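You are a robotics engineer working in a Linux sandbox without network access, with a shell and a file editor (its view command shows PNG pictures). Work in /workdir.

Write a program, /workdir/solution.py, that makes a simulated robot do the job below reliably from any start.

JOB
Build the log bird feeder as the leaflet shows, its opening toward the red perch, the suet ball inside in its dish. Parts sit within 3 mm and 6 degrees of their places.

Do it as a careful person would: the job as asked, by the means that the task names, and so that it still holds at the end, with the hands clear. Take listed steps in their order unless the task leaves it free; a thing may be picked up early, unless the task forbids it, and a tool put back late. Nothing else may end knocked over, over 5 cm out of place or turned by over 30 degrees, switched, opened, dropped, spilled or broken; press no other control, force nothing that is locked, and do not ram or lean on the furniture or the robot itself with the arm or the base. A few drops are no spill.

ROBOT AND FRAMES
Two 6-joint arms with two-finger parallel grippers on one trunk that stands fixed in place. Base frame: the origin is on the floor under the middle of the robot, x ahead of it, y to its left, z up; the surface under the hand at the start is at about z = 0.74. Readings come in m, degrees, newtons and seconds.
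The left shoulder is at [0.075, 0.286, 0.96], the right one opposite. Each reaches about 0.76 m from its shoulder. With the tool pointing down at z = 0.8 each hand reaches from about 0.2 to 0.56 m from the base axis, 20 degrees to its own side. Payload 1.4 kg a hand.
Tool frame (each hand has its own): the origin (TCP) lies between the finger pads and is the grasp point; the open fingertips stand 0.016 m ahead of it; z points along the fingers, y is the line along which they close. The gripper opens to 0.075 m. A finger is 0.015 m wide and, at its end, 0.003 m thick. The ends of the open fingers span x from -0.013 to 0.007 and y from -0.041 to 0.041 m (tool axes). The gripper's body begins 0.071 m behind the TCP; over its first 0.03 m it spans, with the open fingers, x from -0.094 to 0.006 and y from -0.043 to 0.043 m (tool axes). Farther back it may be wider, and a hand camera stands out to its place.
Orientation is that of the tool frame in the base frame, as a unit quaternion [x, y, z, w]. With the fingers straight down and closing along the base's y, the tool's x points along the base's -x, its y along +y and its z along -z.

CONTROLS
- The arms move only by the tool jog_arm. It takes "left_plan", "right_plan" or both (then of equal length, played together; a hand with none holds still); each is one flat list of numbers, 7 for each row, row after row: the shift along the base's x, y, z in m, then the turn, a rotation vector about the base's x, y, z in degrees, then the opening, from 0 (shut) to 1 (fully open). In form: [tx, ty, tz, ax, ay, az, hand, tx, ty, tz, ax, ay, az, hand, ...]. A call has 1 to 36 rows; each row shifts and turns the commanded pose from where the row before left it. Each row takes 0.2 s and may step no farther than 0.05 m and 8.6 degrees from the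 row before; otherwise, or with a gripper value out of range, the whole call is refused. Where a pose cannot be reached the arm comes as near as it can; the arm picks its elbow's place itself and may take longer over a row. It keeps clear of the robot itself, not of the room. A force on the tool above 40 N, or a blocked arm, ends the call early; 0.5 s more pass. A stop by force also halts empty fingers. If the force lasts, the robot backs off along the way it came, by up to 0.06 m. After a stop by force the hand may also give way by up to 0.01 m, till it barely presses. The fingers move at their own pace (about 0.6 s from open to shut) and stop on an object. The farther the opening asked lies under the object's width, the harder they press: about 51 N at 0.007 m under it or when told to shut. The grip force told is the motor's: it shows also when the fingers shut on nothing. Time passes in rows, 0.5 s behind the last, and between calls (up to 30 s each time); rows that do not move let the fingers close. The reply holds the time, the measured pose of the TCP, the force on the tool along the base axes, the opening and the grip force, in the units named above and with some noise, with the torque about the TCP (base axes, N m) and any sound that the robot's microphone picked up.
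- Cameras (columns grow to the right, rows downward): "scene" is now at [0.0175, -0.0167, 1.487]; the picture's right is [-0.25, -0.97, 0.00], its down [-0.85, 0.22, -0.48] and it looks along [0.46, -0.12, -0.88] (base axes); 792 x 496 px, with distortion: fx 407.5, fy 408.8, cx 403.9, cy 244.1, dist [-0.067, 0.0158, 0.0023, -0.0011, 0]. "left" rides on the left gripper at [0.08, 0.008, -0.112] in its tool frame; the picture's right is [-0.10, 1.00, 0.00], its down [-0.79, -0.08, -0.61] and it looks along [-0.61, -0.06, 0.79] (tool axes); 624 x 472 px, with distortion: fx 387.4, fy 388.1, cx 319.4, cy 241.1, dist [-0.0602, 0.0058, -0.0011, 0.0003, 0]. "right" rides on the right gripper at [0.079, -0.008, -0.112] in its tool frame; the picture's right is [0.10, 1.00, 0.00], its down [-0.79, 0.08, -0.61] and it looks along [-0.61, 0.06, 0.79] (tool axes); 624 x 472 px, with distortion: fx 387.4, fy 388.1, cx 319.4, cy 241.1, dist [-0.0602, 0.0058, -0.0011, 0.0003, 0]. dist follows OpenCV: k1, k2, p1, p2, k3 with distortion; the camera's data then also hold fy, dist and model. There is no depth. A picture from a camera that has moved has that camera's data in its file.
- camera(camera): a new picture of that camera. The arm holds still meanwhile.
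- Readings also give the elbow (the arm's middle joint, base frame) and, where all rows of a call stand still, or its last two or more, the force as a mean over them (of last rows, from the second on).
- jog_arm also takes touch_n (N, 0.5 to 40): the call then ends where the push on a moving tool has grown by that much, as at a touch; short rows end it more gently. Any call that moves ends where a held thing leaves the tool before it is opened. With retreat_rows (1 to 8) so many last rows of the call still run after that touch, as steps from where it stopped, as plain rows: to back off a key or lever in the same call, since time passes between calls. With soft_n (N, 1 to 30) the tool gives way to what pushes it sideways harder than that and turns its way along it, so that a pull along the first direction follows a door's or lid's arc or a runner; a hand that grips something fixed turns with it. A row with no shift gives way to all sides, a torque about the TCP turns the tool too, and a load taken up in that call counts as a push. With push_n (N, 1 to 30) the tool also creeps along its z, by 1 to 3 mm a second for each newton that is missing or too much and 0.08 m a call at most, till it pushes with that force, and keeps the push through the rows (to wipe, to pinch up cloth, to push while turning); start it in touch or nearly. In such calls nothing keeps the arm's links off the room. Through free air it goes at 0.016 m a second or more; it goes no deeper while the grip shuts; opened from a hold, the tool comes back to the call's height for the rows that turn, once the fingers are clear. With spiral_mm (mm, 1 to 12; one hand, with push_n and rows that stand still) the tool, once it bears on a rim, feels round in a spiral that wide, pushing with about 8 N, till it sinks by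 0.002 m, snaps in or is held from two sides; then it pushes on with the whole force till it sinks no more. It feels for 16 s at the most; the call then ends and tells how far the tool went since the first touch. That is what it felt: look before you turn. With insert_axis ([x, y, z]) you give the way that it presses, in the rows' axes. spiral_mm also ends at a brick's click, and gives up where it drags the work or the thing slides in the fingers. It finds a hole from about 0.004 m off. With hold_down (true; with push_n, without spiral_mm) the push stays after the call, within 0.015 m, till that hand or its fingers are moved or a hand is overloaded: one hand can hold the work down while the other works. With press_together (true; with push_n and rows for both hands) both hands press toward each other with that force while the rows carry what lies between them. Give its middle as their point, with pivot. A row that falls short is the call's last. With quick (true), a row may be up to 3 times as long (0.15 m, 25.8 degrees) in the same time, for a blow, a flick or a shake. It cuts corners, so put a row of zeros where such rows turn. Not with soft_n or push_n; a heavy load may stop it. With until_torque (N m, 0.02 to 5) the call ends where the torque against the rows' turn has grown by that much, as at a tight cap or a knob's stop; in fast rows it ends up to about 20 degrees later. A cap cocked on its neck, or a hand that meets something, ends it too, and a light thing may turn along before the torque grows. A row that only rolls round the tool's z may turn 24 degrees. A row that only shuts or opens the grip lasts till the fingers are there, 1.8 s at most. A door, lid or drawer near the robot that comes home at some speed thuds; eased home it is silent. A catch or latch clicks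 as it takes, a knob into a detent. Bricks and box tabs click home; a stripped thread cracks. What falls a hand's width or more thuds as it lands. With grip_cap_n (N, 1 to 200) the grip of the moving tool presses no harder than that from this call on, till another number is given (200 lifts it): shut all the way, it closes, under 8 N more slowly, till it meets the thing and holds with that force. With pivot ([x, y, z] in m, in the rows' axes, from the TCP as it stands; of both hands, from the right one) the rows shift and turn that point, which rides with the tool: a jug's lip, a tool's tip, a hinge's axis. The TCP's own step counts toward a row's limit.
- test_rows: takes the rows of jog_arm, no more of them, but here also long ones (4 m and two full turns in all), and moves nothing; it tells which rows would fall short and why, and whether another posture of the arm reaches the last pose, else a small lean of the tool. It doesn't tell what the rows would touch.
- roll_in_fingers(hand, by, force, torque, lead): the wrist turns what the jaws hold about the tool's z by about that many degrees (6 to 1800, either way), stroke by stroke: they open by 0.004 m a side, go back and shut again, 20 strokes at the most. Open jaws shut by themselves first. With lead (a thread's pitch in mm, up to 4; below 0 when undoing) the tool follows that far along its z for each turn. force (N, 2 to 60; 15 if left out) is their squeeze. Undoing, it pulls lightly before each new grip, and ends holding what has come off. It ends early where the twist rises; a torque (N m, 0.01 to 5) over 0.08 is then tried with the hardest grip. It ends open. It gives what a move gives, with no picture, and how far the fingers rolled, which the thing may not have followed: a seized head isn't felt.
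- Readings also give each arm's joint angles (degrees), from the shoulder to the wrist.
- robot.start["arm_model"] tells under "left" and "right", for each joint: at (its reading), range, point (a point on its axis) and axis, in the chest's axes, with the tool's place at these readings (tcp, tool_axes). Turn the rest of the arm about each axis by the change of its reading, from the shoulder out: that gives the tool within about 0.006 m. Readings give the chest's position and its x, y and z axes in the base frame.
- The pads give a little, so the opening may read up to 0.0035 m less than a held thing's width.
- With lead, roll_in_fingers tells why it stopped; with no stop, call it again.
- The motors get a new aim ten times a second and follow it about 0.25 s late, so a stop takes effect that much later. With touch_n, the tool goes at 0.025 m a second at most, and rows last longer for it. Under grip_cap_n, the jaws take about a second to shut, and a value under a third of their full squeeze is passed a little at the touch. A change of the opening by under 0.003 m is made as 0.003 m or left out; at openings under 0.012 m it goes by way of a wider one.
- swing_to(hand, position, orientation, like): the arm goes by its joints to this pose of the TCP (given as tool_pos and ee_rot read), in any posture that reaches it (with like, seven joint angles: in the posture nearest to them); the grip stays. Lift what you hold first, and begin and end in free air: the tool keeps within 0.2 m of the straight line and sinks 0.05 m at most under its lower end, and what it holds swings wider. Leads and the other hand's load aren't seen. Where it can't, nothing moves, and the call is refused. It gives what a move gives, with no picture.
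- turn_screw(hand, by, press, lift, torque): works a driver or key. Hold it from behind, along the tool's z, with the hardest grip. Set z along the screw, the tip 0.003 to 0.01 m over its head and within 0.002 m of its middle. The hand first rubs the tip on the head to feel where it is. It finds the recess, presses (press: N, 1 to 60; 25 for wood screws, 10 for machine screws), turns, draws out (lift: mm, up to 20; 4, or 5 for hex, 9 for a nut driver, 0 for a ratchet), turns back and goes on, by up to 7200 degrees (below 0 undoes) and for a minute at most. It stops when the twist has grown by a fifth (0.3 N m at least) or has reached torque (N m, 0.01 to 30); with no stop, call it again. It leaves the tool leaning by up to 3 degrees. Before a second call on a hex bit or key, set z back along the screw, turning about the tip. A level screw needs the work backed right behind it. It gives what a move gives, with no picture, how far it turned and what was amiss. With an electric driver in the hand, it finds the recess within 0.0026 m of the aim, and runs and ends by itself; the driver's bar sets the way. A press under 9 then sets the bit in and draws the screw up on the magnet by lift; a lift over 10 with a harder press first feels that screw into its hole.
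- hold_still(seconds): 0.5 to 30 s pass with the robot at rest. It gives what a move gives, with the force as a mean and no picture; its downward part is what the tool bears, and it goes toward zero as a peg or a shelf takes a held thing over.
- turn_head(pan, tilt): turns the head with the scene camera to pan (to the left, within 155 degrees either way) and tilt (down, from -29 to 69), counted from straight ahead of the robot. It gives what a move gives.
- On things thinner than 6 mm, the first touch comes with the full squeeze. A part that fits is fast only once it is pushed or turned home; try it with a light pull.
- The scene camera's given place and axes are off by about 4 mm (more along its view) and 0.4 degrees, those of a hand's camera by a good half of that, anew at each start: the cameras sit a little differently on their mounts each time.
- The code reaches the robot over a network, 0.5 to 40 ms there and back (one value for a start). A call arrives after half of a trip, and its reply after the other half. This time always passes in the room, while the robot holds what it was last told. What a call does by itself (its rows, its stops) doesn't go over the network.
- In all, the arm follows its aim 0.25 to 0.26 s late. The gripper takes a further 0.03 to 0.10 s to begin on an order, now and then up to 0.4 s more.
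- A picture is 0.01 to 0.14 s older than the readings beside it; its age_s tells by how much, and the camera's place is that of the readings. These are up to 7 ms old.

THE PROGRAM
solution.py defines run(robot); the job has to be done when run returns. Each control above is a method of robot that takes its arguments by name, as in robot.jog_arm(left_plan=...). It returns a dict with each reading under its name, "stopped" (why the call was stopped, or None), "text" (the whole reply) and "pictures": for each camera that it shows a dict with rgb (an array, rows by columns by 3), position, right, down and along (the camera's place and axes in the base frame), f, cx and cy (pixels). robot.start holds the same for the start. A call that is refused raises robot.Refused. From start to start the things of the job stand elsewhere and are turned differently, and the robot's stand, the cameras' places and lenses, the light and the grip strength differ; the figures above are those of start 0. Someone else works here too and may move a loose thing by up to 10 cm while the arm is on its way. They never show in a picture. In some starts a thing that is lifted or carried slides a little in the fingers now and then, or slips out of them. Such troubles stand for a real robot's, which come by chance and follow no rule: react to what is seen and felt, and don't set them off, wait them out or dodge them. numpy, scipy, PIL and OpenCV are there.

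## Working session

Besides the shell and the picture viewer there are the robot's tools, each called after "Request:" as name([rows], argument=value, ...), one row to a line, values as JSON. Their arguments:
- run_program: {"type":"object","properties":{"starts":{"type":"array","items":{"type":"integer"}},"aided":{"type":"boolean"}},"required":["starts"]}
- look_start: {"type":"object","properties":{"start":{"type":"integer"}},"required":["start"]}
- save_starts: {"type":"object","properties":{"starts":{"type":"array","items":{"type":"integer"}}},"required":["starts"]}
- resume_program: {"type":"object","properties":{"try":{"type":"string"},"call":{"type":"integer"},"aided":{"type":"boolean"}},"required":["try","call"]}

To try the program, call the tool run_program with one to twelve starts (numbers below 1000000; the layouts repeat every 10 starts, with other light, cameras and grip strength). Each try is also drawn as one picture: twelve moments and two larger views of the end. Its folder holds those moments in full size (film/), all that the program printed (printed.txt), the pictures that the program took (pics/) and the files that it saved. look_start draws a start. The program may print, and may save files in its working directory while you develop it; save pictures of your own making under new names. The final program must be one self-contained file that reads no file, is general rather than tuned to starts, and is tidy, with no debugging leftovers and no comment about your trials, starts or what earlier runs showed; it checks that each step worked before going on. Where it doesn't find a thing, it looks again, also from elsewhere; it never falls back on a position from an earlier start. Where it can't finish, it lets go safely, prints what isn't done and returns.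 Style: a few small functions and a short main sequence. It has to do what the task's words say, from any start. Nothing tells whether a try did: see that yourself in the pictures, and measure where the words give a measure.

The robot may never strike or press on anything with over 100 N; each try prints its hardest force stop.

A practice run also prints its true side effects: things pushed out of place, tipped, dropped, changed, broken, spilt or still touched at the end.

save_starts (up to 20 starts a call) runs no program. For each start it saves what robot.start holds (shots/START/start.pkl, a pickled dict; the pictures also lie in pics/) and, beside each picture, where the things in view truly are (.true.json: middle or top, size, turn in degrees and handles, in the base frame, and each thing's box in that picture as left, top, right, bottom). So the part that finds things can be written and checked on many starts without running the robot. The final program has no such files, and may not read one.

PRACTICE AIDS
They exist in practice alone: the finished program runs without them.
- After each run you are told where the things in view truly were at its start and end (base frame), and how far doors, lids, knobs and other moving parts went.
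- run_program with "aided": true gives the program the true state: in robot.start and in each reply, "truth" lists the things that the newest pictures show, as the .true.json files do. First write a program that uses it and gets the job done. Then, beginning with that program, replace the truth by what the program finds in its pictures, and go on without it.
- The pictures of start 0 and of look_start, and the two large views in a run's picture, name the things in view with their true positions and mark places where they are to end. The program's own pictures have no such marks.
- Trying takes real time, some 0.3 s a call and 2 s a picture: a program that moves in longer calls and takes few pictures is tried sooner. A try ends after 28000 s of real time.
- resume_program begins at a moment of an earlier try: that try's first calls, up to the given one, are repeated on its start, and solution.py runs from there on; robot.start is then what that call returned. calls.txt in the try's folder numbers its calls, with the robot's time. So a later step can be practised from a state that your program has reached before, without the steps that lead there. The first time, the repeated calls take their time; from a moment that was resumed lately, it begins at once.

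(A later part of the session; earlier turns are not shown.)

```bash
cd /workdir; cat src/h_work.py
```

```text
# ---------------------------------------------------------------- what the robot knows of the table

COLOUR_GROUPS = [["leaflet"], ["base"], ["roof"] * 2, ["ridge"], ["long"] * 3 + ["stub"] * 2,
                 ["gable"] * 2 + ["cross"] * 4 + ["ball"], ["turret"], ["dish"]]
LOOK_ALIKES = {"cross": "gable", "gable": "cross"}
SEATED_SPREAD = spread([0.6, 0.6, 0.3], [0.6, 0.3, 0.5])
UNSEATED_SPREAD = spread([5, 3, 4], [8, 4, 3])
GRIPPED_SPREAD = spread([1, 0.7, 1], [0.6, 1, 0.6])
HELD_SPREAD = spread([1.5, 0.1, 1.5], [0.2, 1.5, 0.2])
SLID_SPREAD = spread([5, 0.05, 5], [0.1, 10, 0.1])


def wobble(part):
    """Covariance of the turret's roll between the fingers, which touch only its thin eaves."""
    axis = part.local[:3, 0] * 3 * DEG * (part.kind == "turret")
    step = np.r_[np.cross(apply(part.local, [0, 0, 0.0425]), axis), axis]
    return np.outer(step, step)


class Bench:
    """The two arms, the things on the table, and the looks that keep their poses up to date."""

    def __init__(self, robot):
        self.robot, self.arms = robot, [Arm(robot, side) for side in SIDE]
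        self.limbs = [body for arm in self.arms for body in arm.bodies]
        self.things, self.strays, self.seated = [], [], {}
        self.table, self.outlines, self.strangers = None, [], list(self.arms)
        self.dice = np.random.default_rng(0)

    @property
    def base(self):
        return next(iter(self.loose("base")), None)

    @property
    def holder(self):
        return next((arm for arm in self.arms if arm.held), None)

    @property
    def due(self):
        return next((step for step in STEPS if step.number not in self.seated), None)

    def loose(self, *kinds):
        return [thing for thing in self.things if thing.kind in kinds and not thing.parent]

    def missing(self, kinds):
        return list((Counter(kinds) - Counter(thing.kind for thing in self.things)).elements())

    def around(self, part):
        return [thing for thing in self.things if thing is not part] + self.limbs

    def other(self, arm):
        return self.arms[arm is self.arms[0]]

    def nearer_arm(self, point):
        return min(self.arms, key=lambda arm: arm.distance(point))

    def ground(self, without=(), also=()):
        return Ground(self.table, [thing for thing in self.things if thing not in without] + list(also))

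    def route(self, arm, posture):
        return way_to(arm, posture, self.ground([arm.held], self.other(arm).bodies))

    def park(self, arm):
        if length(arm.aim - arm.rest) > 0.1:
            arm.follow([arm.rest] if self.table is None else self.route(arm, arm.rest))

    def forget(self, part):
        """Marks a part as gone astray, so that the next survey searches for it."""
        part.attach(None)
        self.things.remove(part)
        self.strays.append(part)
        self.seated = {number: other for number, other in self.seated.items() if other is not part}

    def head_view(self):
        picture = self.robot.camera(camera="scene")["pictures"]["scene"]
        return View(picture, Body(camera_pose(picture)))

    def survey(self):
        """Looks over the table with the arms out of the way, and from elsewhere for what is missing or astray."""
        for part in [thing for thing in self.things if thing.parent]:
            if part not in [*self.seated.values(), *(arm.held for arm in self.arms)]:
                self.forget(part)
        for arm in sorted(self.arms, key=lambda arm: bool(arm.held)):
            self.park(arm)
        known, view, (pan, tilt) = list(self.things), self.head_view(), self.robot.start["head pan, tilt"]
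        if not self.take_stock(view):
            for aside in (-20, 20):
                self.robot.turn_head(pan=pan + aside, tilt=tilt - 5)
                self.take_stock(self.head_view())
            self.robot.turn_head(pan=pan, tilt=tilt)
        if not self.base:
            raise Trouble("the base is not to be seen")
        while self.strangers:
            self.get_to_know(self.strangers[-1])
            self.strangers.pop()
        if not self.holder:
            self.round_up(view, [thing for thing in self.loose(*FACES) if thing not in known])

    def take_stock(self, view):
        """Forgets what is no longer in its place, searches the bare table for what is missing and tells whether all is found."""
        if self.table is None:
            self.table = on_plane(view, cloth_outline(view))[:, :2]
        if self.base:
            self.follow_up(view)
        search = Search(view, self.things + self.limbs)
        search.keep_to_table()
        for group in COLOUR_GROUPS:
            self.things += search.find(self.missing(group))
        for thing in self.loose("leaflet", *FACES):
            thing.prior = thing.local, leeway(thing, 3, 0.2 / thing.shape.high[0])
        return not self.missing(sum(COLOUR_GROUPS, []))

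    def follow_up(self, view):
        """Fits the known things to a view from the head, and forgets those that it does not bear out."""
        def attempt():
            priors = {thing: (thing.local, leeway(thing, 3, 3)) for thing in self.things if not thing.parent}
            self.outlines = fit([view], self.things, priors, (4, 2), self.limbs)[0]
            return self.support(house)[0], self.outlines, {thing: thing.local for thing in priors}

        house = [self.base, *self.seated.values()]
        best = attempt()
        if best[0] < 0.4:
            align_roughly(view, house, self.base, leeway(self.base, 50, 15), self.limbs)
            best = max(best, attempt(), key=itemgetter(0))
        _, self.outlines, poses = best
        place(poses)
        for part in self.loose(*FACES):
            if not self.seen(part, 0.42):
                self.forget(part)
        for part in house[1:]:
            if part.kind not in FAINT_EDGES and not self.seen(part, 0.18, 12) and not self.bears_something(part):
                self.forget(part)

    def bears_something(self, part):
        """Whether the last look clearly shows a part of a higher layer in its seat."""
        above = [self.support([other]) for other in self.seated.values() if other.middle[2] > part.middle[2] + 0.01]
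        return part.kind != "roof" and any(share > 0.35 and amount > 15 for share, amount in above)

    def round_up(self, view, found):
        """Looks closely for each part that is missing or was astray, as it may lie on something."""
        kinds = Counter(self.missing(step.kind for step in STEPS)) | Counter(stray.kind for stray in self.strays)
        for kind in kinds.elements():
            leads = [part for part in found if part.kind == kind][:1]
            self.things, found = ([thing for thing in things if thing not in leads] for things in (self.things, found))
            strays, clues = [stray for stray in self.strays if stray.kind == kind][:1], Clues(view, self.around(None))
            guesses = [part.local for part in leads] + tumbled_poses([clues], kind)[:1] + [stray.local for stray in strays]
            self.strays = [stray for stray in self.strays if stray not in strays]
            elsewhere = on_table(*self.dice.uniform((0.25, -0.6), (0.7, 0.5)), 0)
            if kind in self.missing(step.kind for step in STEPS):
                self.things += self.inspect(kind, clues, [*guesses, elsewhere]) or leads
        for step in STEPS:
            for part in self.loose(step.kind):
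                if step.number not in self.seated and self.sits(part, step):
                    self.put_in_seat(part, step)
                    self.seated[step.number] = part

    def inspect(self, kind, from_head, guesses):
        """Views each place where a part may be from two sides, until it is found."""
        for T in guesses:
            point = np.minimum(apply(T, SHAPES[kind].middle), [1, 1, TABLE_Z + 0.08]) + 0.07 * UP
            arm, clues = self.nearer_arm(point), [from_head]
            for aside in (-40, 40):
                self.watch(arm, point, arm.bearing(point) + aside, 0.22, 0)
                self.look(arm)
                clues.append(Clues(self.outlines[0].view, self.around(None)))
            self.park(arm)
            if part := locate(clues, kind, guesses, self.things):
                part.prior, part.inspected = (part.local, leeway(part, 3, 3)), True
                return [part]

    @property
    def stacked(self):
        """The steps that are done, but for the dish and the ball."""
        return [step for step in STEPS[2:] if step.number in self.seated]

    def off_place(self, step):
        """How far a seated part lies beside its place, in the base's frame."""
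        part = self.seated[step.number]
        return (apply(part.local, part.shape.middle) - apply(step.seat, part.shape.middle)) * [1, 1, 0]

    def drift(self, step):
        """How far the layer that is to bear a part lies beside its place."""
        below = [other for other in self.stacked if other.seat[2, 3] < step.seat[2, 3] - 0.01]
        top = max((other.seat[2, 3] for other in below), default=0)
        return np.mean([self.off_place(other) for other in below if other.seat[2, 3] == top] or [np.zeros(3)], 0)

    def seat_of(self, part, step, beside):
        """Of a seat's equal poses the one nearest to the part's, in the base's frame."""
        return min(pose(beside) @ step.seat @ symmetries(part.kind), key=lambda T: length(offset(self.base.world @ T, part.world)[3:]))

    def put_in_seat(self, part, step):
        part.local, part.parent = self.seat_of(part, step, self.drift(step)), self.base
        part.prior = part.local, spread([3, 3, 0.5], 0.5) if part.kind == "ball" else SEATED_SPREAD

    def measure_house(self, *arms):
        """Views the house together with its base, so that the play of its joints can be kept from adding up."""
        for arm in arms:
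            self.watch(arm, apply(self.base.world, 0.05 * UP), -60 * SIDE[arm.side], 0.36)
        for part in (self.seated[step.number] for step in self.stacked):
            axes = block_diag(part.local[:3, :3], part.local[:3, :3])
            part.prior = part.prior[0], spread(0.15, [0.6, 0.2, 0.6]) + axes.T @ spread([2, 2, 0], 0) @ axes
        self.look(*arms)
        for step in self.stacked:
            part = self.seated[step.number]
            part.prior = self.seat_of(part, step, self.off_place(step)), SEATED_SPREAD

    def sits(self, part, step):
        middle = pose(part.shape.middle)
        error = offset(self.base.world @ self.seat_of(part, step, self.drift(step)) @ middle, part.world @ middle)
        return length(error[:3]) < 0.006 if part.kind == "ball" else length(error[:3]) < 0.0027 and length(error[3:]) < 4 * DEG

    def support(self, things):
        shares, amounts = np.array([outline.support(things) for outline in self.outlines]).T
        return shares @ amounts / (amounts.sum() + 1e-6), amounts.sum()

    def seen(self, thing, share=0.28, least=4):
        """Whether the last look agrees with the thing's pose, or had no view of it."""
        found, amount = self.support([thing])
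        return found > share * FAINT_EDGES.get(thing.kind, 1) or amount < least

    def look(self, *arms, at=None, guesses=()):
        """Fits the hands and the things around them to new pictures; a part looked at may have moved."""
        views = [View(arm.picture(), arm.camera) for arm in arms]
        hands = {arm.hand: arm.expect() for arm in arms}
        things = [t for t in self.things if any(v.holds(v.project(apply(t.world, t.shape.spots)), -30).any() for v in views)]
        things = things or [self.base]
        movers = [body for body in dict.fromkeys(b for thing in things for b in thing.chain()) if body.prior]
        before = {body: body.local for body in [*hands, *movers]}
        held = [arm.held for arm in self.arms if arm.held]
        standing = [thing for thing in things if thing not in held]

        def attempt(poses, searches=(), reaches=(10, 5, 3, 2)):
            place(poses)
            for search in searches:
                align_roughly(*search)
            self.outlines, doubts = fit(views, things, hands | {body: body.prior for body in movers}, reaches, self.limbs)
            return self.support(things)[0], self.outlines, doubts, {body: body.local for body in before}

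        best = attempt(before)
        searches = [(outline.view, standing, hand, doubt, self.limbs + held) for outline, (hand, (_, doubt)) in zip(self.outlines, hands.items())
                    if outline.support(standing)[0] < 0.45 or doubt[:3, :3].trace() > 0.007 ** 2]
        if searches:
            best = max(best, attempt(before, searches), key=itemgetter(0))
        place(best[3])
        if at in things and self.find_again(views, at, guesses):
            best = attempt({}, reaches=(4, 2))
        share, self.outlines, doubts, _ = best
        if share < 0.2:
            return place(before)
        for arm in arms:
            arm.learn(doubts[arm.hand])
        for thing in standing:
            if thing.prior and not thing.parent:
                thing.prior = thing.local, doubts[thing] + leeway(thing, 0.5, 0.4)

    def find_again(self, views, part, guesses):
        """Tests whether a part has slid in the fingers, been moved on the table or missed its seat."""
        if part.inspected and not part.parent and views[0].bareness(part) < 0.1:
            return False
        mover = part if part.prior else part.parent
        freedom = SLID_SPREAD + wobble(part) if mover is not part else UNSEATED_SPREAD if part.parent else leeway(part, 25, 10)
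        moved_on = refit(views, part, mover, freedom, self.around(part), guesses)
        if moved_on:
            mover.prior = mover.local, mover.prior[1]
        return moved_on

    def mistaken(self, part):
        """Whether the last look shows the part to be its look-alike, in which case all such parts are sorted anew."""
        if part.kind not in LOOK_ALIKES or part.parent:
            return False
        search, kinds = Search(self.outlines[0].view, self.around(part)), (part.kind, LOOK_ALIKES[part.kind])
        (own, _, _), (other, sure, twin) = (search.judged(kind, part.local) for kind in kinds)
        if sure and other > 1.3 * own:
            self.things = [thing for thing in self.things if thing not in self.loose(*kinds)] + [twin]
        return twin in self.things

    def watch(self, arm, point, bearing, distance, best_tilt=26):
        """Points an arm's camera at a point, looking along about that bearing."""
        arm.grip = FULL_OPENING
        aside, tilt, farther = np.meshgrid([-24, -12, 0, 12, 24], range(0, 56, 6), [0, 0.02, 0.05, 0.1])
        sight = turn("y", -30) @ shift(z=-distance - farther) @ turn("y", 30) @ pose(-MOUNTS[arm.side][:3, 3])
        tools = (pose(point) @ turn("z", bearing + aside) @ turn("y", -tilt) @ DOWN @ sight).reshape(-1, 4, 4)
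        cost = effort(arm, shift(z=-0.015) @ tools, arm.grip, self.ground(also=self.other(arm).bodies), 0.015)
        cost += (farther * 10 + np.abs(tilt - best_tilt) / 40 + (aside / 35) ** 2).ravel() + nearness(arm, tools, self.other(arm))
< truncated lines 285-289 >
...oks at the table from several postures to learn the arm's errors."""
        near = sorted(self.things, key=lambda thing: arm.distance(thing.world[:3, 3]))[:8]
        bearings = sorted(arm.bearing(thing.middle) for thing in near)
        postures = np.array([(bearings[4], 30, 80, 62, 0, 0), (bearings[2], 35, 85, 45, 0, 70), (bearings[5], 22, 108, 22, 0, -35)]) * DEG
        pictures = []
        for posture in postures[::-1]:
            arm.follow(self.route(arm, posture))
            pictures.append(arm.picture())
        arm.find_fingers(pictures)
        for posture in postures:
            arm.follow(self.route(arm, posture))
            self.look(arm)
        self.park(arm)


def place(poses):
    for body, local in poses.items():
        body.local = local


# ---------------------------------------------------------------- handling the parts

GRIP_FORCE = {"ball": 3.5, "dish": 16, "turret": 25}
JOINT_PLAY = {"turret": 0.3, "ridge": 0.5, "roof": 0.6}
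AIM_CHANGES = np.array([(0, 0), (0, 0), (-3, 0), (3, 0), (0, 2), (0, -2)]) * MM

# A hand that presses down gives way outward by about this much.
OUTWARD_GIVE = 0.6 * MM


def stray(points, T, wanted, way):
    """How far points at one pose lie from those at another: the most across a way, and the most along it."""
    apart = apply(T, points) - apply(wanted, points)
    return length(apart - np.outer(apart @ way, way)).max(), (apart @ way).max()


def confirm(bench, part, expected_at):
    if bench.mistaken(part):
        raise Trouble(f"what was taken for a {part.kind} is none")
    bare = bench.outlines[0].view.bareness(part) > 0.2 and part.kind != "dish" and not part.inspected
    if bare or not bench.seen(part, 0.12 if part.inspected else 0.28) or length(part.middle - expected_at) > 0.012:
        bench.forget(part)
        raise Trouble(f"the {part.kind} is not where it was")


def hover(bench, arm, part, goal, way, tolerance, helpers=(), first_gap=0.0):
    """Travels to where goal() says, from the given way, and corrects by sight until the hand is there."""
    was_at = part.middle
    for attempt in range(5):
        if arm.held and arm.shortfall(goal()) > 0.01:
            raise Trouble(f"the {part.kind} cannot be brought to its place as it is held")
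        gap = first_gap * (attempt == 0)
        start = pose(way * (gap + 0.015)) @ goal()
        far = length(offset(start, arm.hand.world) * [1, 1, 1, 0.2, 0.2, 0.2]) > 0.04
        arm.glide(pose(way * gap) @ goal(), start, bench.route(arm, arm.angles_for(start))[:-1] if far else ())
        arm.settle()
        bench.look(arm, *helpers, at=part)
        if not part.parent:
            confirm(bench, part, was_at)
        points = apply(arm.held_pose(), arm.held.shape.corners * 0.7) if arm.held else PAD
        across = stray(points, arm.hand.world, goal(), way)[0]
        if across < tolerance and not gap:
            break
    if across > tolerance + 0.006:
        raise Trouble(f"the {arm.side} hand does not come to its place")


def close_on(arm, part, hold, approach):
    miss = offset(part.world @ approach, arm.hand.world) * [1, 0, 1, 0, 1, 0]
    for force in (7, 200):
        arm.set_grip(0, grip_cap_n=min(force, GRIP_FORCE.get(part.kind, force)))
    if arm.opening < hold.width * 0.6:
        arm.set_grip(hold.width + 0.02)
        raise Trouble(f"the fingers missed the {part.kind}")
    arm.held, arm.good_hold = part, np.allclose(hold.tools, approach, atol=0.15)
    part.local, part.parent, part.prior = inverse(hold.tools @ nudge(miss) @ PINCH), arm.pinch, None
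    arm.pinch.local, arm.pinch.prior = PINCH, (PINCH, GRIPPED_SPREAD + wobble(part))


def measure_hold(bench, arm, *helpers):
    bench.look(arm, *helpers, at=arm.held)
    arm.pinch.prior = arm.pinch.local, HELD_SPREAD + wobble(arm.held)


def let_go(arm, way, distance=0.045, onto=None):
    part, arm.held = arm.held, None
    if part.parent is arm.pinch:
        part.attach(onto)
        part.prior = part.local, spread(1, 1)
    arm.set_grip(arm.opening + RELEASE_GAP)
    arm.glide(pose(way * distance) @ arm.hand.world, pace=0.3)


def pick_up(bench, arm, part, pick):
    arm.grip = pick.opening
    hover(bench, arm, part, lambda: shift(z=0.045) @ part.world @ pick.approach, UP, 0.005)
    for _ in range(3):
        start = shift(z=0.04) @ part.world @ pick.approach
        arm.glide(part.world @ pick.approach, start, [arm.angles_for(start)])
        if arm.force[2] < 6:
            arm.settle()
        bench.look(arm)
        across, above = stray(PAD, arm.hand.world, part.world @ pick.approach, UP)
        if across < 0.003 and above < 0.0045:
            break
    for _ in range(3):
        if arm.force[2] > 9:
            arm.glide(shift(z=0.002) @ arm.hand.world)
    close_on(arm, part, pick, pick.approach)
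    arm.glide(shift(z=0.045) @ arm.hand.world, pace=0.3)
    measure_hold(bench, arm)


def draw_near(bench, arm, part):
    """Hooks the shut fingertips behind a part that is too far to grasp, and slides it toward the shoulder."""
    spots = apply(part.world, part.shape.spots)
    spot = min(spots[spots[:, 2] > part.middle[2]], key=arm.distance)
    homeward = arm.homeward(spot)
    tip = np.r_[(0.93 * spot + 0.07 * part.middle - 0.023 * homeward)[:2], TABLE_Z + 0.009]
    tool = pose(tip) @ turn("z", arm.bearing(tip)) @ turn("y", -56) @ DOWN @ shift(-0.008, 0, -0.016)
    swept = np.vstack([apply(tool, hand_points(0)), spots]) + 0.04 * homeward + 0.01 * UP
    if arm.distance(spot) < 0.5 or np.isinf(bench.ground(bench.loose(*FACES)).crowding(swept)):
        raise Trouble(f"the {part.kind} cannot be grasped where it lies")
    arm.grip, hook = 0, inverse(part.world) @ tool
    hover(bench, arm, part, lambda: shift(z=0.05) @ part.world @ hook, UP, 0.005, first_gap=0.05)
    for step in (0 * UP, 0.005 * homeward - 0.01 * UP, 0.1 * homeward - 0.01 * UP, 0.1 * homeward + 0.06 * UP):
        arm.glide(pose(step) @ part.world @ hook)
    bench.things.remove(part)


def set_down(bench, arm, spot):
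    def hand_at(height):
        tool = spot @ inverse(arm.held_pose())
        return shift(z=height + max(0, TABLE_Z + 0.004 - apply(tool, PALM_POINTS)[:, 2].min())) @ tool

    part = arm.held
    hover(bench, arm, part, lambda: hand_at(0.015), UP, 0.008)
    arm.glide(hand_at(0))
    let_go(arm, UP)
    part.local = spot


def check_ridge(bench):
    """The ridge tips easily under a part that misses its seat."""
    for ridge in [part for part in bench.seated.values() if part.kind == "ridge"]:
        if bench.outlines[-1].support([ridge])[0] < 0.45:
            bench.forget(ridge)
            raise Trouble("the ridge may have tipped")


def set_in(bench, arm, target, step):
    """Lowers the held part into its seat, and lets go once it is seen to have engaged."""
    def seat():
        drift, play = bench.drift(step), JOINT_PLAY.get(part.kind, 0.8) * MM
        return bench.base.world @ pose(drift - np.clip(drift, -play, play)) @ planned

    def hand_at(height, change=(0, 0)):
        lead = way * height + OUTWARD_GIVE * arm.homeward(target[:3, 3])
        return pose(lead) @ seat() @ shift(*change) @ inverse(arm.held_pose())

    def sinks_to(height, change):
        arm.glide(hand_at(height, change), pace=0.12)
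        bench.look(arm, helper, at=part)
        across, above = stray(part.shape.corners * 0.6, part.world, seat(), way)
        return across < 0.008 and above < height + step.depth / (4 if part.kind == "ridge" else 3)

    part, helper, way = arm.held, bench.other(arm), (bench.base.world @ step.seat)[:3, 2]
    planned, on_pegs = inverse(bench.base.world) @ target, part.kind in ("roof", "turret")
    arm.follow(bench.route(arm, arm.angles_for(hand_at(step.depth + 0.03))), 0.8)
    bench.watch(helper, apply(target, part.shape.middle), -55 * SIDE[helper.side], 0.38)
    bench.look(arm, helper, at=part)
    if bench.support([bench.base, *bench.seated.values()])[0] < 0.2:
        raise Trouble("the base is not where it was")
    for change in AIM_CHANGES:
        hover(bench, arm, part, lambda: hand_at(step.depth + 0.002, change), way, 0.0015, [helper], 0.005 * on_pegs)
        if all(sinks_to(height, change) for height in [step.depth * 0.4] * on_pegs + [0]):
            from_above = abs(arm.hand.world[:3, 1] @ way) < 0.5
            return let_go(arm, way if from_above else -arm.hand.world[:3, 2], onto=bench.base)
        arm.glide(pose(way * (step.depth + 0.01)) @ arm.hand.world)
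        check_ridge(bench)
    arm.good_hold = False
    raise Trouble(f"the {part.kind} does not go into its seat")


def check_seat(bench, arm, part, step):
    """Looks with both hands whether a part that was let go sits in its seat."""
    let_go_at = part.local
    for bearing in (None, 50, 0):
        if bearing is not None:
            bench.watch(arm, part.middle, -bearing * SIDE[arm.side], 0.24)
        bench.put_in_seat(part, step)
        bench.look(arm, bench.other(arm), at=part, guesses=[let_go_at])
        if bench.sits(part, step) and bench.seen(part, 0.2):
            bench.seated[step.number] = part
            return
    check_ridge(bench)
    raise Trouble(f"the {part.kind} does not sit right")


def hand_over(bench, giver, meeting, hold):
    part, taker = giver.held, bench.other(giver)
    giver.follow(bench.route(giver, giver.angles_for(meeting @ inverse(giver.held_pose()))), 0.8)
    taker.grip, way = min(hold.width + 0.025, FULL_OPENING), -(part.world @ hold.tools)[:3, 2]
    hover(bench, taker, part, lambda: part.world @ hold.tools @ shift(z=-0.04), way, 0.0025, [giver], 0.025)
    taker.glide(part.world @ hold.tools)
    bench.look(taker, giver)
    close_on(taker, part, hold, hold.tools)
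    let_go(giver, -giver.hand.world[:3, 2], 0.06)
    measure_hold(bench, taker, giver)
    bench.park(giver)


def recover(bench):
    """After trouble: draws the hands back and looks over the table."""
    for arm in sorted(bench.arms, key=lambda arm: bool(arm.held)):
        if length(arm.aim - arm.rest) < 0.1:
            continue
        arm.unlucky.append(arm.q)
        if not arm.held:
            arm.set_grip(max(arm.grip, arm.opening + RELEASE_GAP * (arm.grip == 0)))
        arm.glide(shift(z=0.03) @ arm.hand.world if arm.held else arm.hand.world @ shift(z=-0.04))
    bench.survey()


# ---------------------------------------------------------------- the job

MOST_TRIES = 16


def easiest(bench, parts, ground):
    """Of some parts the one that is easiest to pick up: the cost, the part and each arm's picks."""
    for skews in (3, 60):
        options = [(part, [(arm, picks_of(part, arm, ground, skews)) for arm in bench.arms]) for part in parts]
        best = min(((min(picks.cost.min(initial=99) for _, picks in each), part, each) for part, each in options), key=itemgetter(0))
        if best[0] < EASY:
            break
    return best


def neighbours(bench, thing, distance):
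    return [part for part in bench.loose(*FACES) if 0 < length((part.world - thing.world)[:2, 3]) < distance]


def walled_in_later(bench):
    """A part behind the base that the finished walls would make hard to reach."""
    house = [Body(step.seat, step.kind, bench.base) for step in STEPS]
    for part in neighbours(bench, bench.base, 0.28):
        due = max(i for i, step in enumerate(STEPS) if step.kind == part.kind)
        if part.world[0, 3] > bench.base.world[0, 3] + 0.04:
            later = easiest(bench, [part], bench.ground(also=house[:due]))[0]
            if later > EASY + 1 and later > easiest(bench, [part], bench.ground())[0] * 1.2 + 2:
                return part


def in_the_way(bench, part, cost):
    """A neighbour that is better moved before the part is picked up."""
    for thing in neighbours(bench, part, 0.17) if cost > 2 * EASY else ():
        if easiest(bench, [part], bench.ground([thing]))[0] + easiest(bench, [thing], bench.ground())[0] + EASY < cost:
            return thing


def propped_up(bench):
    """The highest of the parts that have fallen onto other things."""
    return max((part for part in bench.loose(*FACES) if not lies_flat(part)), key=lambda part: part.middle[2], default=None)


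def journey(bench, part, to_seat=True):
    seat = bench.base.world @ bench.due.seat if to_seat and part.kind == bench.due.kind else None
    return Journey(part.kind, seat, bench.arms, bench.ground([part]))


def fetch(bench):
    """Picks up the part that is due, or one that has to be moved before it."""
    part = propped_up(bench) or walled_in_later(bench)
    if not part:
        if not bench.loose(bench.due.kind):
            raise Trouble(f"the {bench.due.kind} is not to be seen")
        cost, part, _ = easiest(bench, bench.loose(bench.due.kind), bench.ground())
        part = in_the_way(bench, part, cost) or part
    leg = journey(bench, part).next_leg(easiest(bench, [part], bench.ground())[2])
    arm = bench.nearer_arm(part.middle)
    if not leg.action or (part.kind == "roof" and arm.distance(part.middle) > 0.6 and leg.hold.cost > EASY):
        draw_near(bench, arm, part)
    else:
        pick_up(bench, leg.arm, part, leg.hold)


def carry_on(bench):
    """Takes the held part one leg further: to its seat if it is due, else to a handier place."""
    arm, step = bench.holder, bench.due
    part, hold = arm.held, Holds(inverse(arm.held_pose())[None], np.array([arm.opening]), np.zeros(1))
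    plan = journey(bench, part, arm.good_hold)
    leg = plan.next_leg([(arm, hold)])
    if leg.action == "seat":
        set_in(bench, arm, leg.target, step)
        check_seat(bench, arm, part, step)
        if bench.stacked:
            bench.measure_house(arm, bench.other(arm))
    elif leg.action == "hand":
        hand_over(bench, arm, leg.target, leg.taker_hold)
    else:
        set_down(bench, arm, leg.target if leg.action else plan.last_resort(arm))


def advance(bench):
    if not bench.holder:
        fetch(bench)
    if bench.holder:
        carry_on(bench)
    if not bench.holder:
        bench.survey()


def went_well(action, bench):
    try:
        action(bench)
        return True
    except (Trouble, bench.robot.Refused, ValueError, LookupError, cv2.error) as trouble:
        print(f"Trouble: {trouble}")
        return False


def carry_out(action, bench):
    """Does something or recovers from its trouble; tells whether the work can go on."""
    return any(went_well(attempt, bench) for attempt in (action, recover, recover, recover))


def run(robot):
    bench, tries = Bench(robot), Counter()
    going = carry_out(Bench.survey, bench)
    while going and bench.due and tries[bench.due.number] < MOST_TRIES:
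        tries[bench.due.number] += 1
        going = carry_out(advance, bench)
    for _ in range(3):
        if bench.holder:
            bench.holder.good_hold = False
            carry_out(advance, bench)
    if bench.due:
        print("Not done:", ", ".join(step.kind for step in STEPS if step.number not in bench.seated))
```

```bash
cd /workdir; cat src/f_arm.py; sed -n 283,292p src/h_work.py
```

```text
# ---------------------------------------------------------------- one arm

MOUNTS = {side: nudge(np.r_[np.multiply(place, MM), np.multiply(lean, DEG)]) for side, place, lean in (
    ("left", (79.45, 7.85, -111.88), (-28.44, -31.35, 91.77)),
    ("right", (80.54, -8.78, -111.35), (-30.57, -27.72, 81.09)))}
FULL_OPENING = 0.075
PINCH = shift(0.001, 0, 0.008)
JOINT_FRICTION = np.array([0.1, 0.3, 0.3, 0.5, 0.6, 0.45]) * DEG

# How far the true arm may be from its readings: the shoulder's place, each joint's zero, its sag and its play
# under the hand's weight, the tool's place, and a rest that holds for nearby postures only.
ERROR_SIZES = np.sqrt(np.r_[spread(10, 1).diagonal(), (np.array([1.5, 1.5, 2, 3.5, 3, 3]) * DEG) ** 2,
                            (np.array([0.01, 1.5, 2, 4, 4, 4]) * DEG) ** 2,
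                            (np.array([0.01, 0.01, 0.01, 0.5, 0.5, 0.4]) * DEG) ** 2,
                            spread(1.5, 0.4).diagonal(), spread(1.5, 0.45).diagonal()])


class Trouble(Exception):
    """A step did not go as planned."""


def camera_pose(picture):
    axes = np.array([picture[name] for name in ("right", "down", "along")]).T
    return pose(picture["position"], Rotation.from_matrix(axes).as_matrix())


class Arm:
    """Moves one arm by joint angles and learns from its camera where the hand truly is."""

    def __init__(self, robot, side):
        self.robot, self.side = robot, side
        self.shoulder = shift(0.06, 0.3 * SIDE[side], robot.start["chest position"][2])
        self.errors, self.doubt = np.zeros((6, 6)), np.diag(ERROR_SIZES ** 2)
        self.forearm, self.wrist, self.hand = (Body(np.eye(4), kind) for kind in ("forearm", "wrist", "palm"))
        self.camera = Body(MOUNTS[side], None, self.hand)
        self.fingers = [Body(np.eye(4), "finger", self.hand) for _ in range(2)]
        self.bodies = [self.forearm, self.wrist, self.hand, *self.fingers]
        self.pinch = Body(PINCH, None, self.hand)
        self.held, self.good_hold, self.unlucky = None, True, []
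        self.grip, self.lag = FULL_OPENING, JOINT_FRICTION
        self.read(robot.start)
        self.aim = self.seen_at = self.q

    def read(self, reply):
        tool = pose(reply[self.side + "_tool_pos"], Rotation.from_quat(reply[self.side + "_ee_rot"]).as_matrix())
        self.q, self.opening = backward(inverse(self.shoulder) @ tool), reply[self.side + "_opening"]
        self.force = np.array(reply[self.side + "_wrist_force"])
        self.forearm.local, self.wrist.local, self.hand.local = self.links_at(self.q)
        for finger, sign in zip(self.fingers, (1, -1)):
            finger.local = np.diag([1, sign, 1, 1]) @ shift(y=self.opening / 2)

    def loads(self, q):
        levers = weight_levers(q)
        return np.stack([np.ones_like(levers), levers, np.tanh(levers / 0.008)], -2)

    def links_at(self, q):
        """The true poses of forearm, wrist and tool at these readings."""
        frames = joint_frames(q + (self.loads(q) * self.errors[1:4]).sum(-2))
        return self.shoulder @ nudge(self.errors[0]) @ [frames[2], frames[3], frames[6] @ nudge(self.errors[4:].sum(0))]

    def tool_at(self, q):
        return self.links_at(q)[2]

    def true_angles(self, T, **limit):
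        return backward(inverse(self.shoulder @ nudge(self.errors[0])) @ T @ inverse(nudge(self.errors[4:].sum(0))), **limit)

    def angles_for(self, T):
        """The readings at which the tool truly has these poses, or comes near them with the elbow still bent."""
        q = self.true_angles(T, least_bend=max(9 * DEG + self.errors[1, 2], 5 * DEG))
        return np.clip(q - (self.loads(q - self.errors[1]) * self.errors[1:4]).sum(-2), JOINT_LOW, JOINT_HIGH)

    def shortfall(self, T):
        return length(offset(self.tool_at(self.angles_for(T)), T)[:3])

    def sensitivity(self):
        T, J = forward(self.q), jacobian(self.q)
        back = T[:3, :3].T
        carried = np.block([[back, back @ np.cross(T[:3, 3], np.eye(3))], [0 * back, back]])
        return np.hstack([carried, *(J * load for load in self.loads(self.q)), np.eye(6), np.eye(6)])

    def expect(self):
        """The pose that the hand should have now, and its covariance."""
        kept = np.r_[np.ones(30), np.full(6, 0.9 * math.exp(-length(self.q - self.seen_at) / 0.6))]
        self.errors[5] *= kept[-1]
        self.doubt = self.doubt * np.outer(kept, kept) + np.diag((1 - kept ** 2) * ERROR_SIZES ** 2)
        self.seen_at, self.hand.local, H = self.q, self.tool_at(self.q), self.sensitivity()
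        return self.hand.local, H @ self.doubt @ H.T

    def learn(self, doubt):
        """Takes over the hand's pose as a fit has left it."""
        H, seen = self.sensitivity(), self.hand.local
        before = H @ self.doubt @ H.T
        gain = self.doubt @ H.T @ np.linalg.inv(before)
        for _ in range(3):
            self.errors += (gain @ offset(self.tool_at(self.q), seen)).reshape(6, 6)
        self.doubt -= gain @ (before - doubt) @ gain.T

    @property
    def rest(self):
        """A posture out of the head's view; what the hand holds stays over the table."""
        return np.array([SIDE[self.side] * (25 if self.held else 80), 0, 103, 68, 0, 0]) * DEG

    def bearing(self, point):
        return math.atan2(*(point - self.shoulder[:3, 3])[1::-1]) / DEG

    def distance(self, point):
        return length((point - self.shoulder[:3, 3])[:2])

    def homeward(self, point):
        return unit((self.shoulder[:3, 3] - point) * [1, 1, 0])

    def held_pose(self):
        return self.pinch.local @ self.held.local

    def picture(self):
        picture = self.robot.camera(camera=self.side)["pictures"][self.side]
        self.q = backward(inverse(self.shoulder) @ camera_pose(picture) @ inverse(MOUNTS[self.side]))
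        return picture

    def find_fingers(self, pictures):
        """Measures how the camera sits on its mount: in the mean of unlike pictures only the fingers stay dark."""
        view, mount = View(pictures[0] | {"rgb": np.mean([p["rgb"] for p in pictures], 0)}, self.camera), MOUNTS[self.side]
        view.chances[..., METAL] = np.interp(colour_features(view.rgb)[..., 0], (-0.5, -0.1), (1, 0))
        view.chances[..., CLOTH] = 1 - view.chances[..., METAL]

        def rated(start):
            self.camera.local = start
            outlines, _ = fit([view], self.fingers, {self.camera: (mount, spread([2, 2, 3], 0.25))}, (20, 12, 8, 5, 3), [self.hand])
            return outlines[0].support(self.fingers)[0], self.camera.local

        starts = [mount @ pose(np.multiply(step, MM)) for step in [(0, 0, 0), *box((-2, 2), (-2, 2), (-4, 4))]]
        self.camera.local = max(map(rated, starts), key=itemgetter(0))[1]

    def follow(self, path, pace=1.0, **options):
        """Goes straight from one set of joint angles to the next, at that share of the greatest speed."""
        rows = []
        for (a, b), share in zip(itertools.pairwise([self.aim, *path]), np.broadcast_to(pace, len(path))):
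            fine = self.steps(a, b, 20)
            most = max(length(fine[:, :3]).max() / 0.045, length(fine[:, 3:]).max() / 8, np.abs(b - a).max() / 4)
            rows += list(self.steps(a, b, max(1, math.ceil(20 * most / share))))
        self.aim = path[-1]
        for part in np.array_split(np.c_[rows, np.full(len(rows), self.grip / FULL_OPENING)], math.ceil(len(rows) / 36)):
            reply = self.robot.jog_arm(**{self.side + "_plan": part.ravel().tolist()}, **options)
            self.read(self.robot.hold_still(seconds=1.5) if reply["stopped"] else reply)
            self.check(reply)

    def check(self, reply):
        """Raises the trouble that has ended a move early, if any."""
        short_by = length((forward(self.q) - forward(self.aim))[:3, 3]) * ("out of reach" in reply["text"])
        if reply["stopped"] or short_by > 0.012:
            self.aim = self.q
        if self.held and self.opening < 0.0025:
            part, self.held, self.aim = self.held, None, self.q
            raise Trouble(f"the {part.kind} has slipped out of the fingers")
        if reply["stopped"] or short_by > (0.012 if "would meet" in reply["text"] else 0.05):
            raise Trouble(f"the {self.side} arm {reply['stopped'] or 'cannot get there'}")

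    @staticmethod
    def steps(a, b, count):
        T = forward(np.linspace(a, b, count + 1))
        turns = Rotation.from_matrix(T[1:, :3, :3] @ T[:-1, :3, :3].transpose(0, 2, 1))
        return np.c_[np.diff(T[:, :3, 3], axis=0), turns.as_rotvec(degrees=True)]

    def line(self, start, goal):
        step = offset(start, goal)
        shares = np.linspace(0, 1, 2 + int(length(step[:3]) / 0.007))
        return self.angles_for(np.array([start @ nudge(step * share) for share in shares]))

    def glide(self, goal, start=None, via=(), pace=0.2):
        """Moves the tool straight. From a given start, all joints first take up their play, so the stroke repeats well."""
        q = self.line(self.hand.world if start is None else start, goal)
        moving = np.abs(q[-1] - q[0]) > 0.7 * JOINT_FRICTION
        self.lag = np.where(moving, np.sign(q[-1] - q[0]) * JOINT_FRICTION, self.lag)
        run_up = [] if start is None else [*via, q[0] - 2.5 * self.lag, q[0] - 2.5 * self.lag, q[0] + self.lag]
        self.follow([*run_up, *(q[1:] + self.lag)], [0.8] * len(run_up) + [pace] * (len(q) - 1))

    def settle(self):
        """After a glide through free air: works out from the readings where the commanded pose has got to."""
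        self.aim = self.q + self.lag

    def set_grip(self, opening, **options):
        self.grip = min(opening, FULL_OPENING)
        self.follow([self.aim], **options)
        cost = effort(arm, shift(z=-0.015) @ tools, arm.grip, self.ground(also=self.other(arm).bodies), 0.015)
        cost += (farther * 10 + np.abs(tilt - best_tilt) / 40 + (aside / 35) ** 2).ravel() + nearness(arm, tools, self.other(arm))
        if np.isfinite(cost.min()):
            arm.follow(self.route(arm, arm.angles_for(tools[cost.argmin()])))

    def get_to_know(self, arm):
        """Looks at the table from several postures to learn the arm's errors."""
        near = sorted(self.things, key=lambda thing: arm.distance(thing.world[:3, 3]))[:8]
        bearings = sorted(arm.bearing(thing.middle) for thing in near)
        postures = np.array([(bearings[4], 30, 80, 62, 0, 0), (bearings[2], 35, 85, 45, 0, 70), (bearings[5], 22, 108, 22, 0, -35)]) * DEG
```

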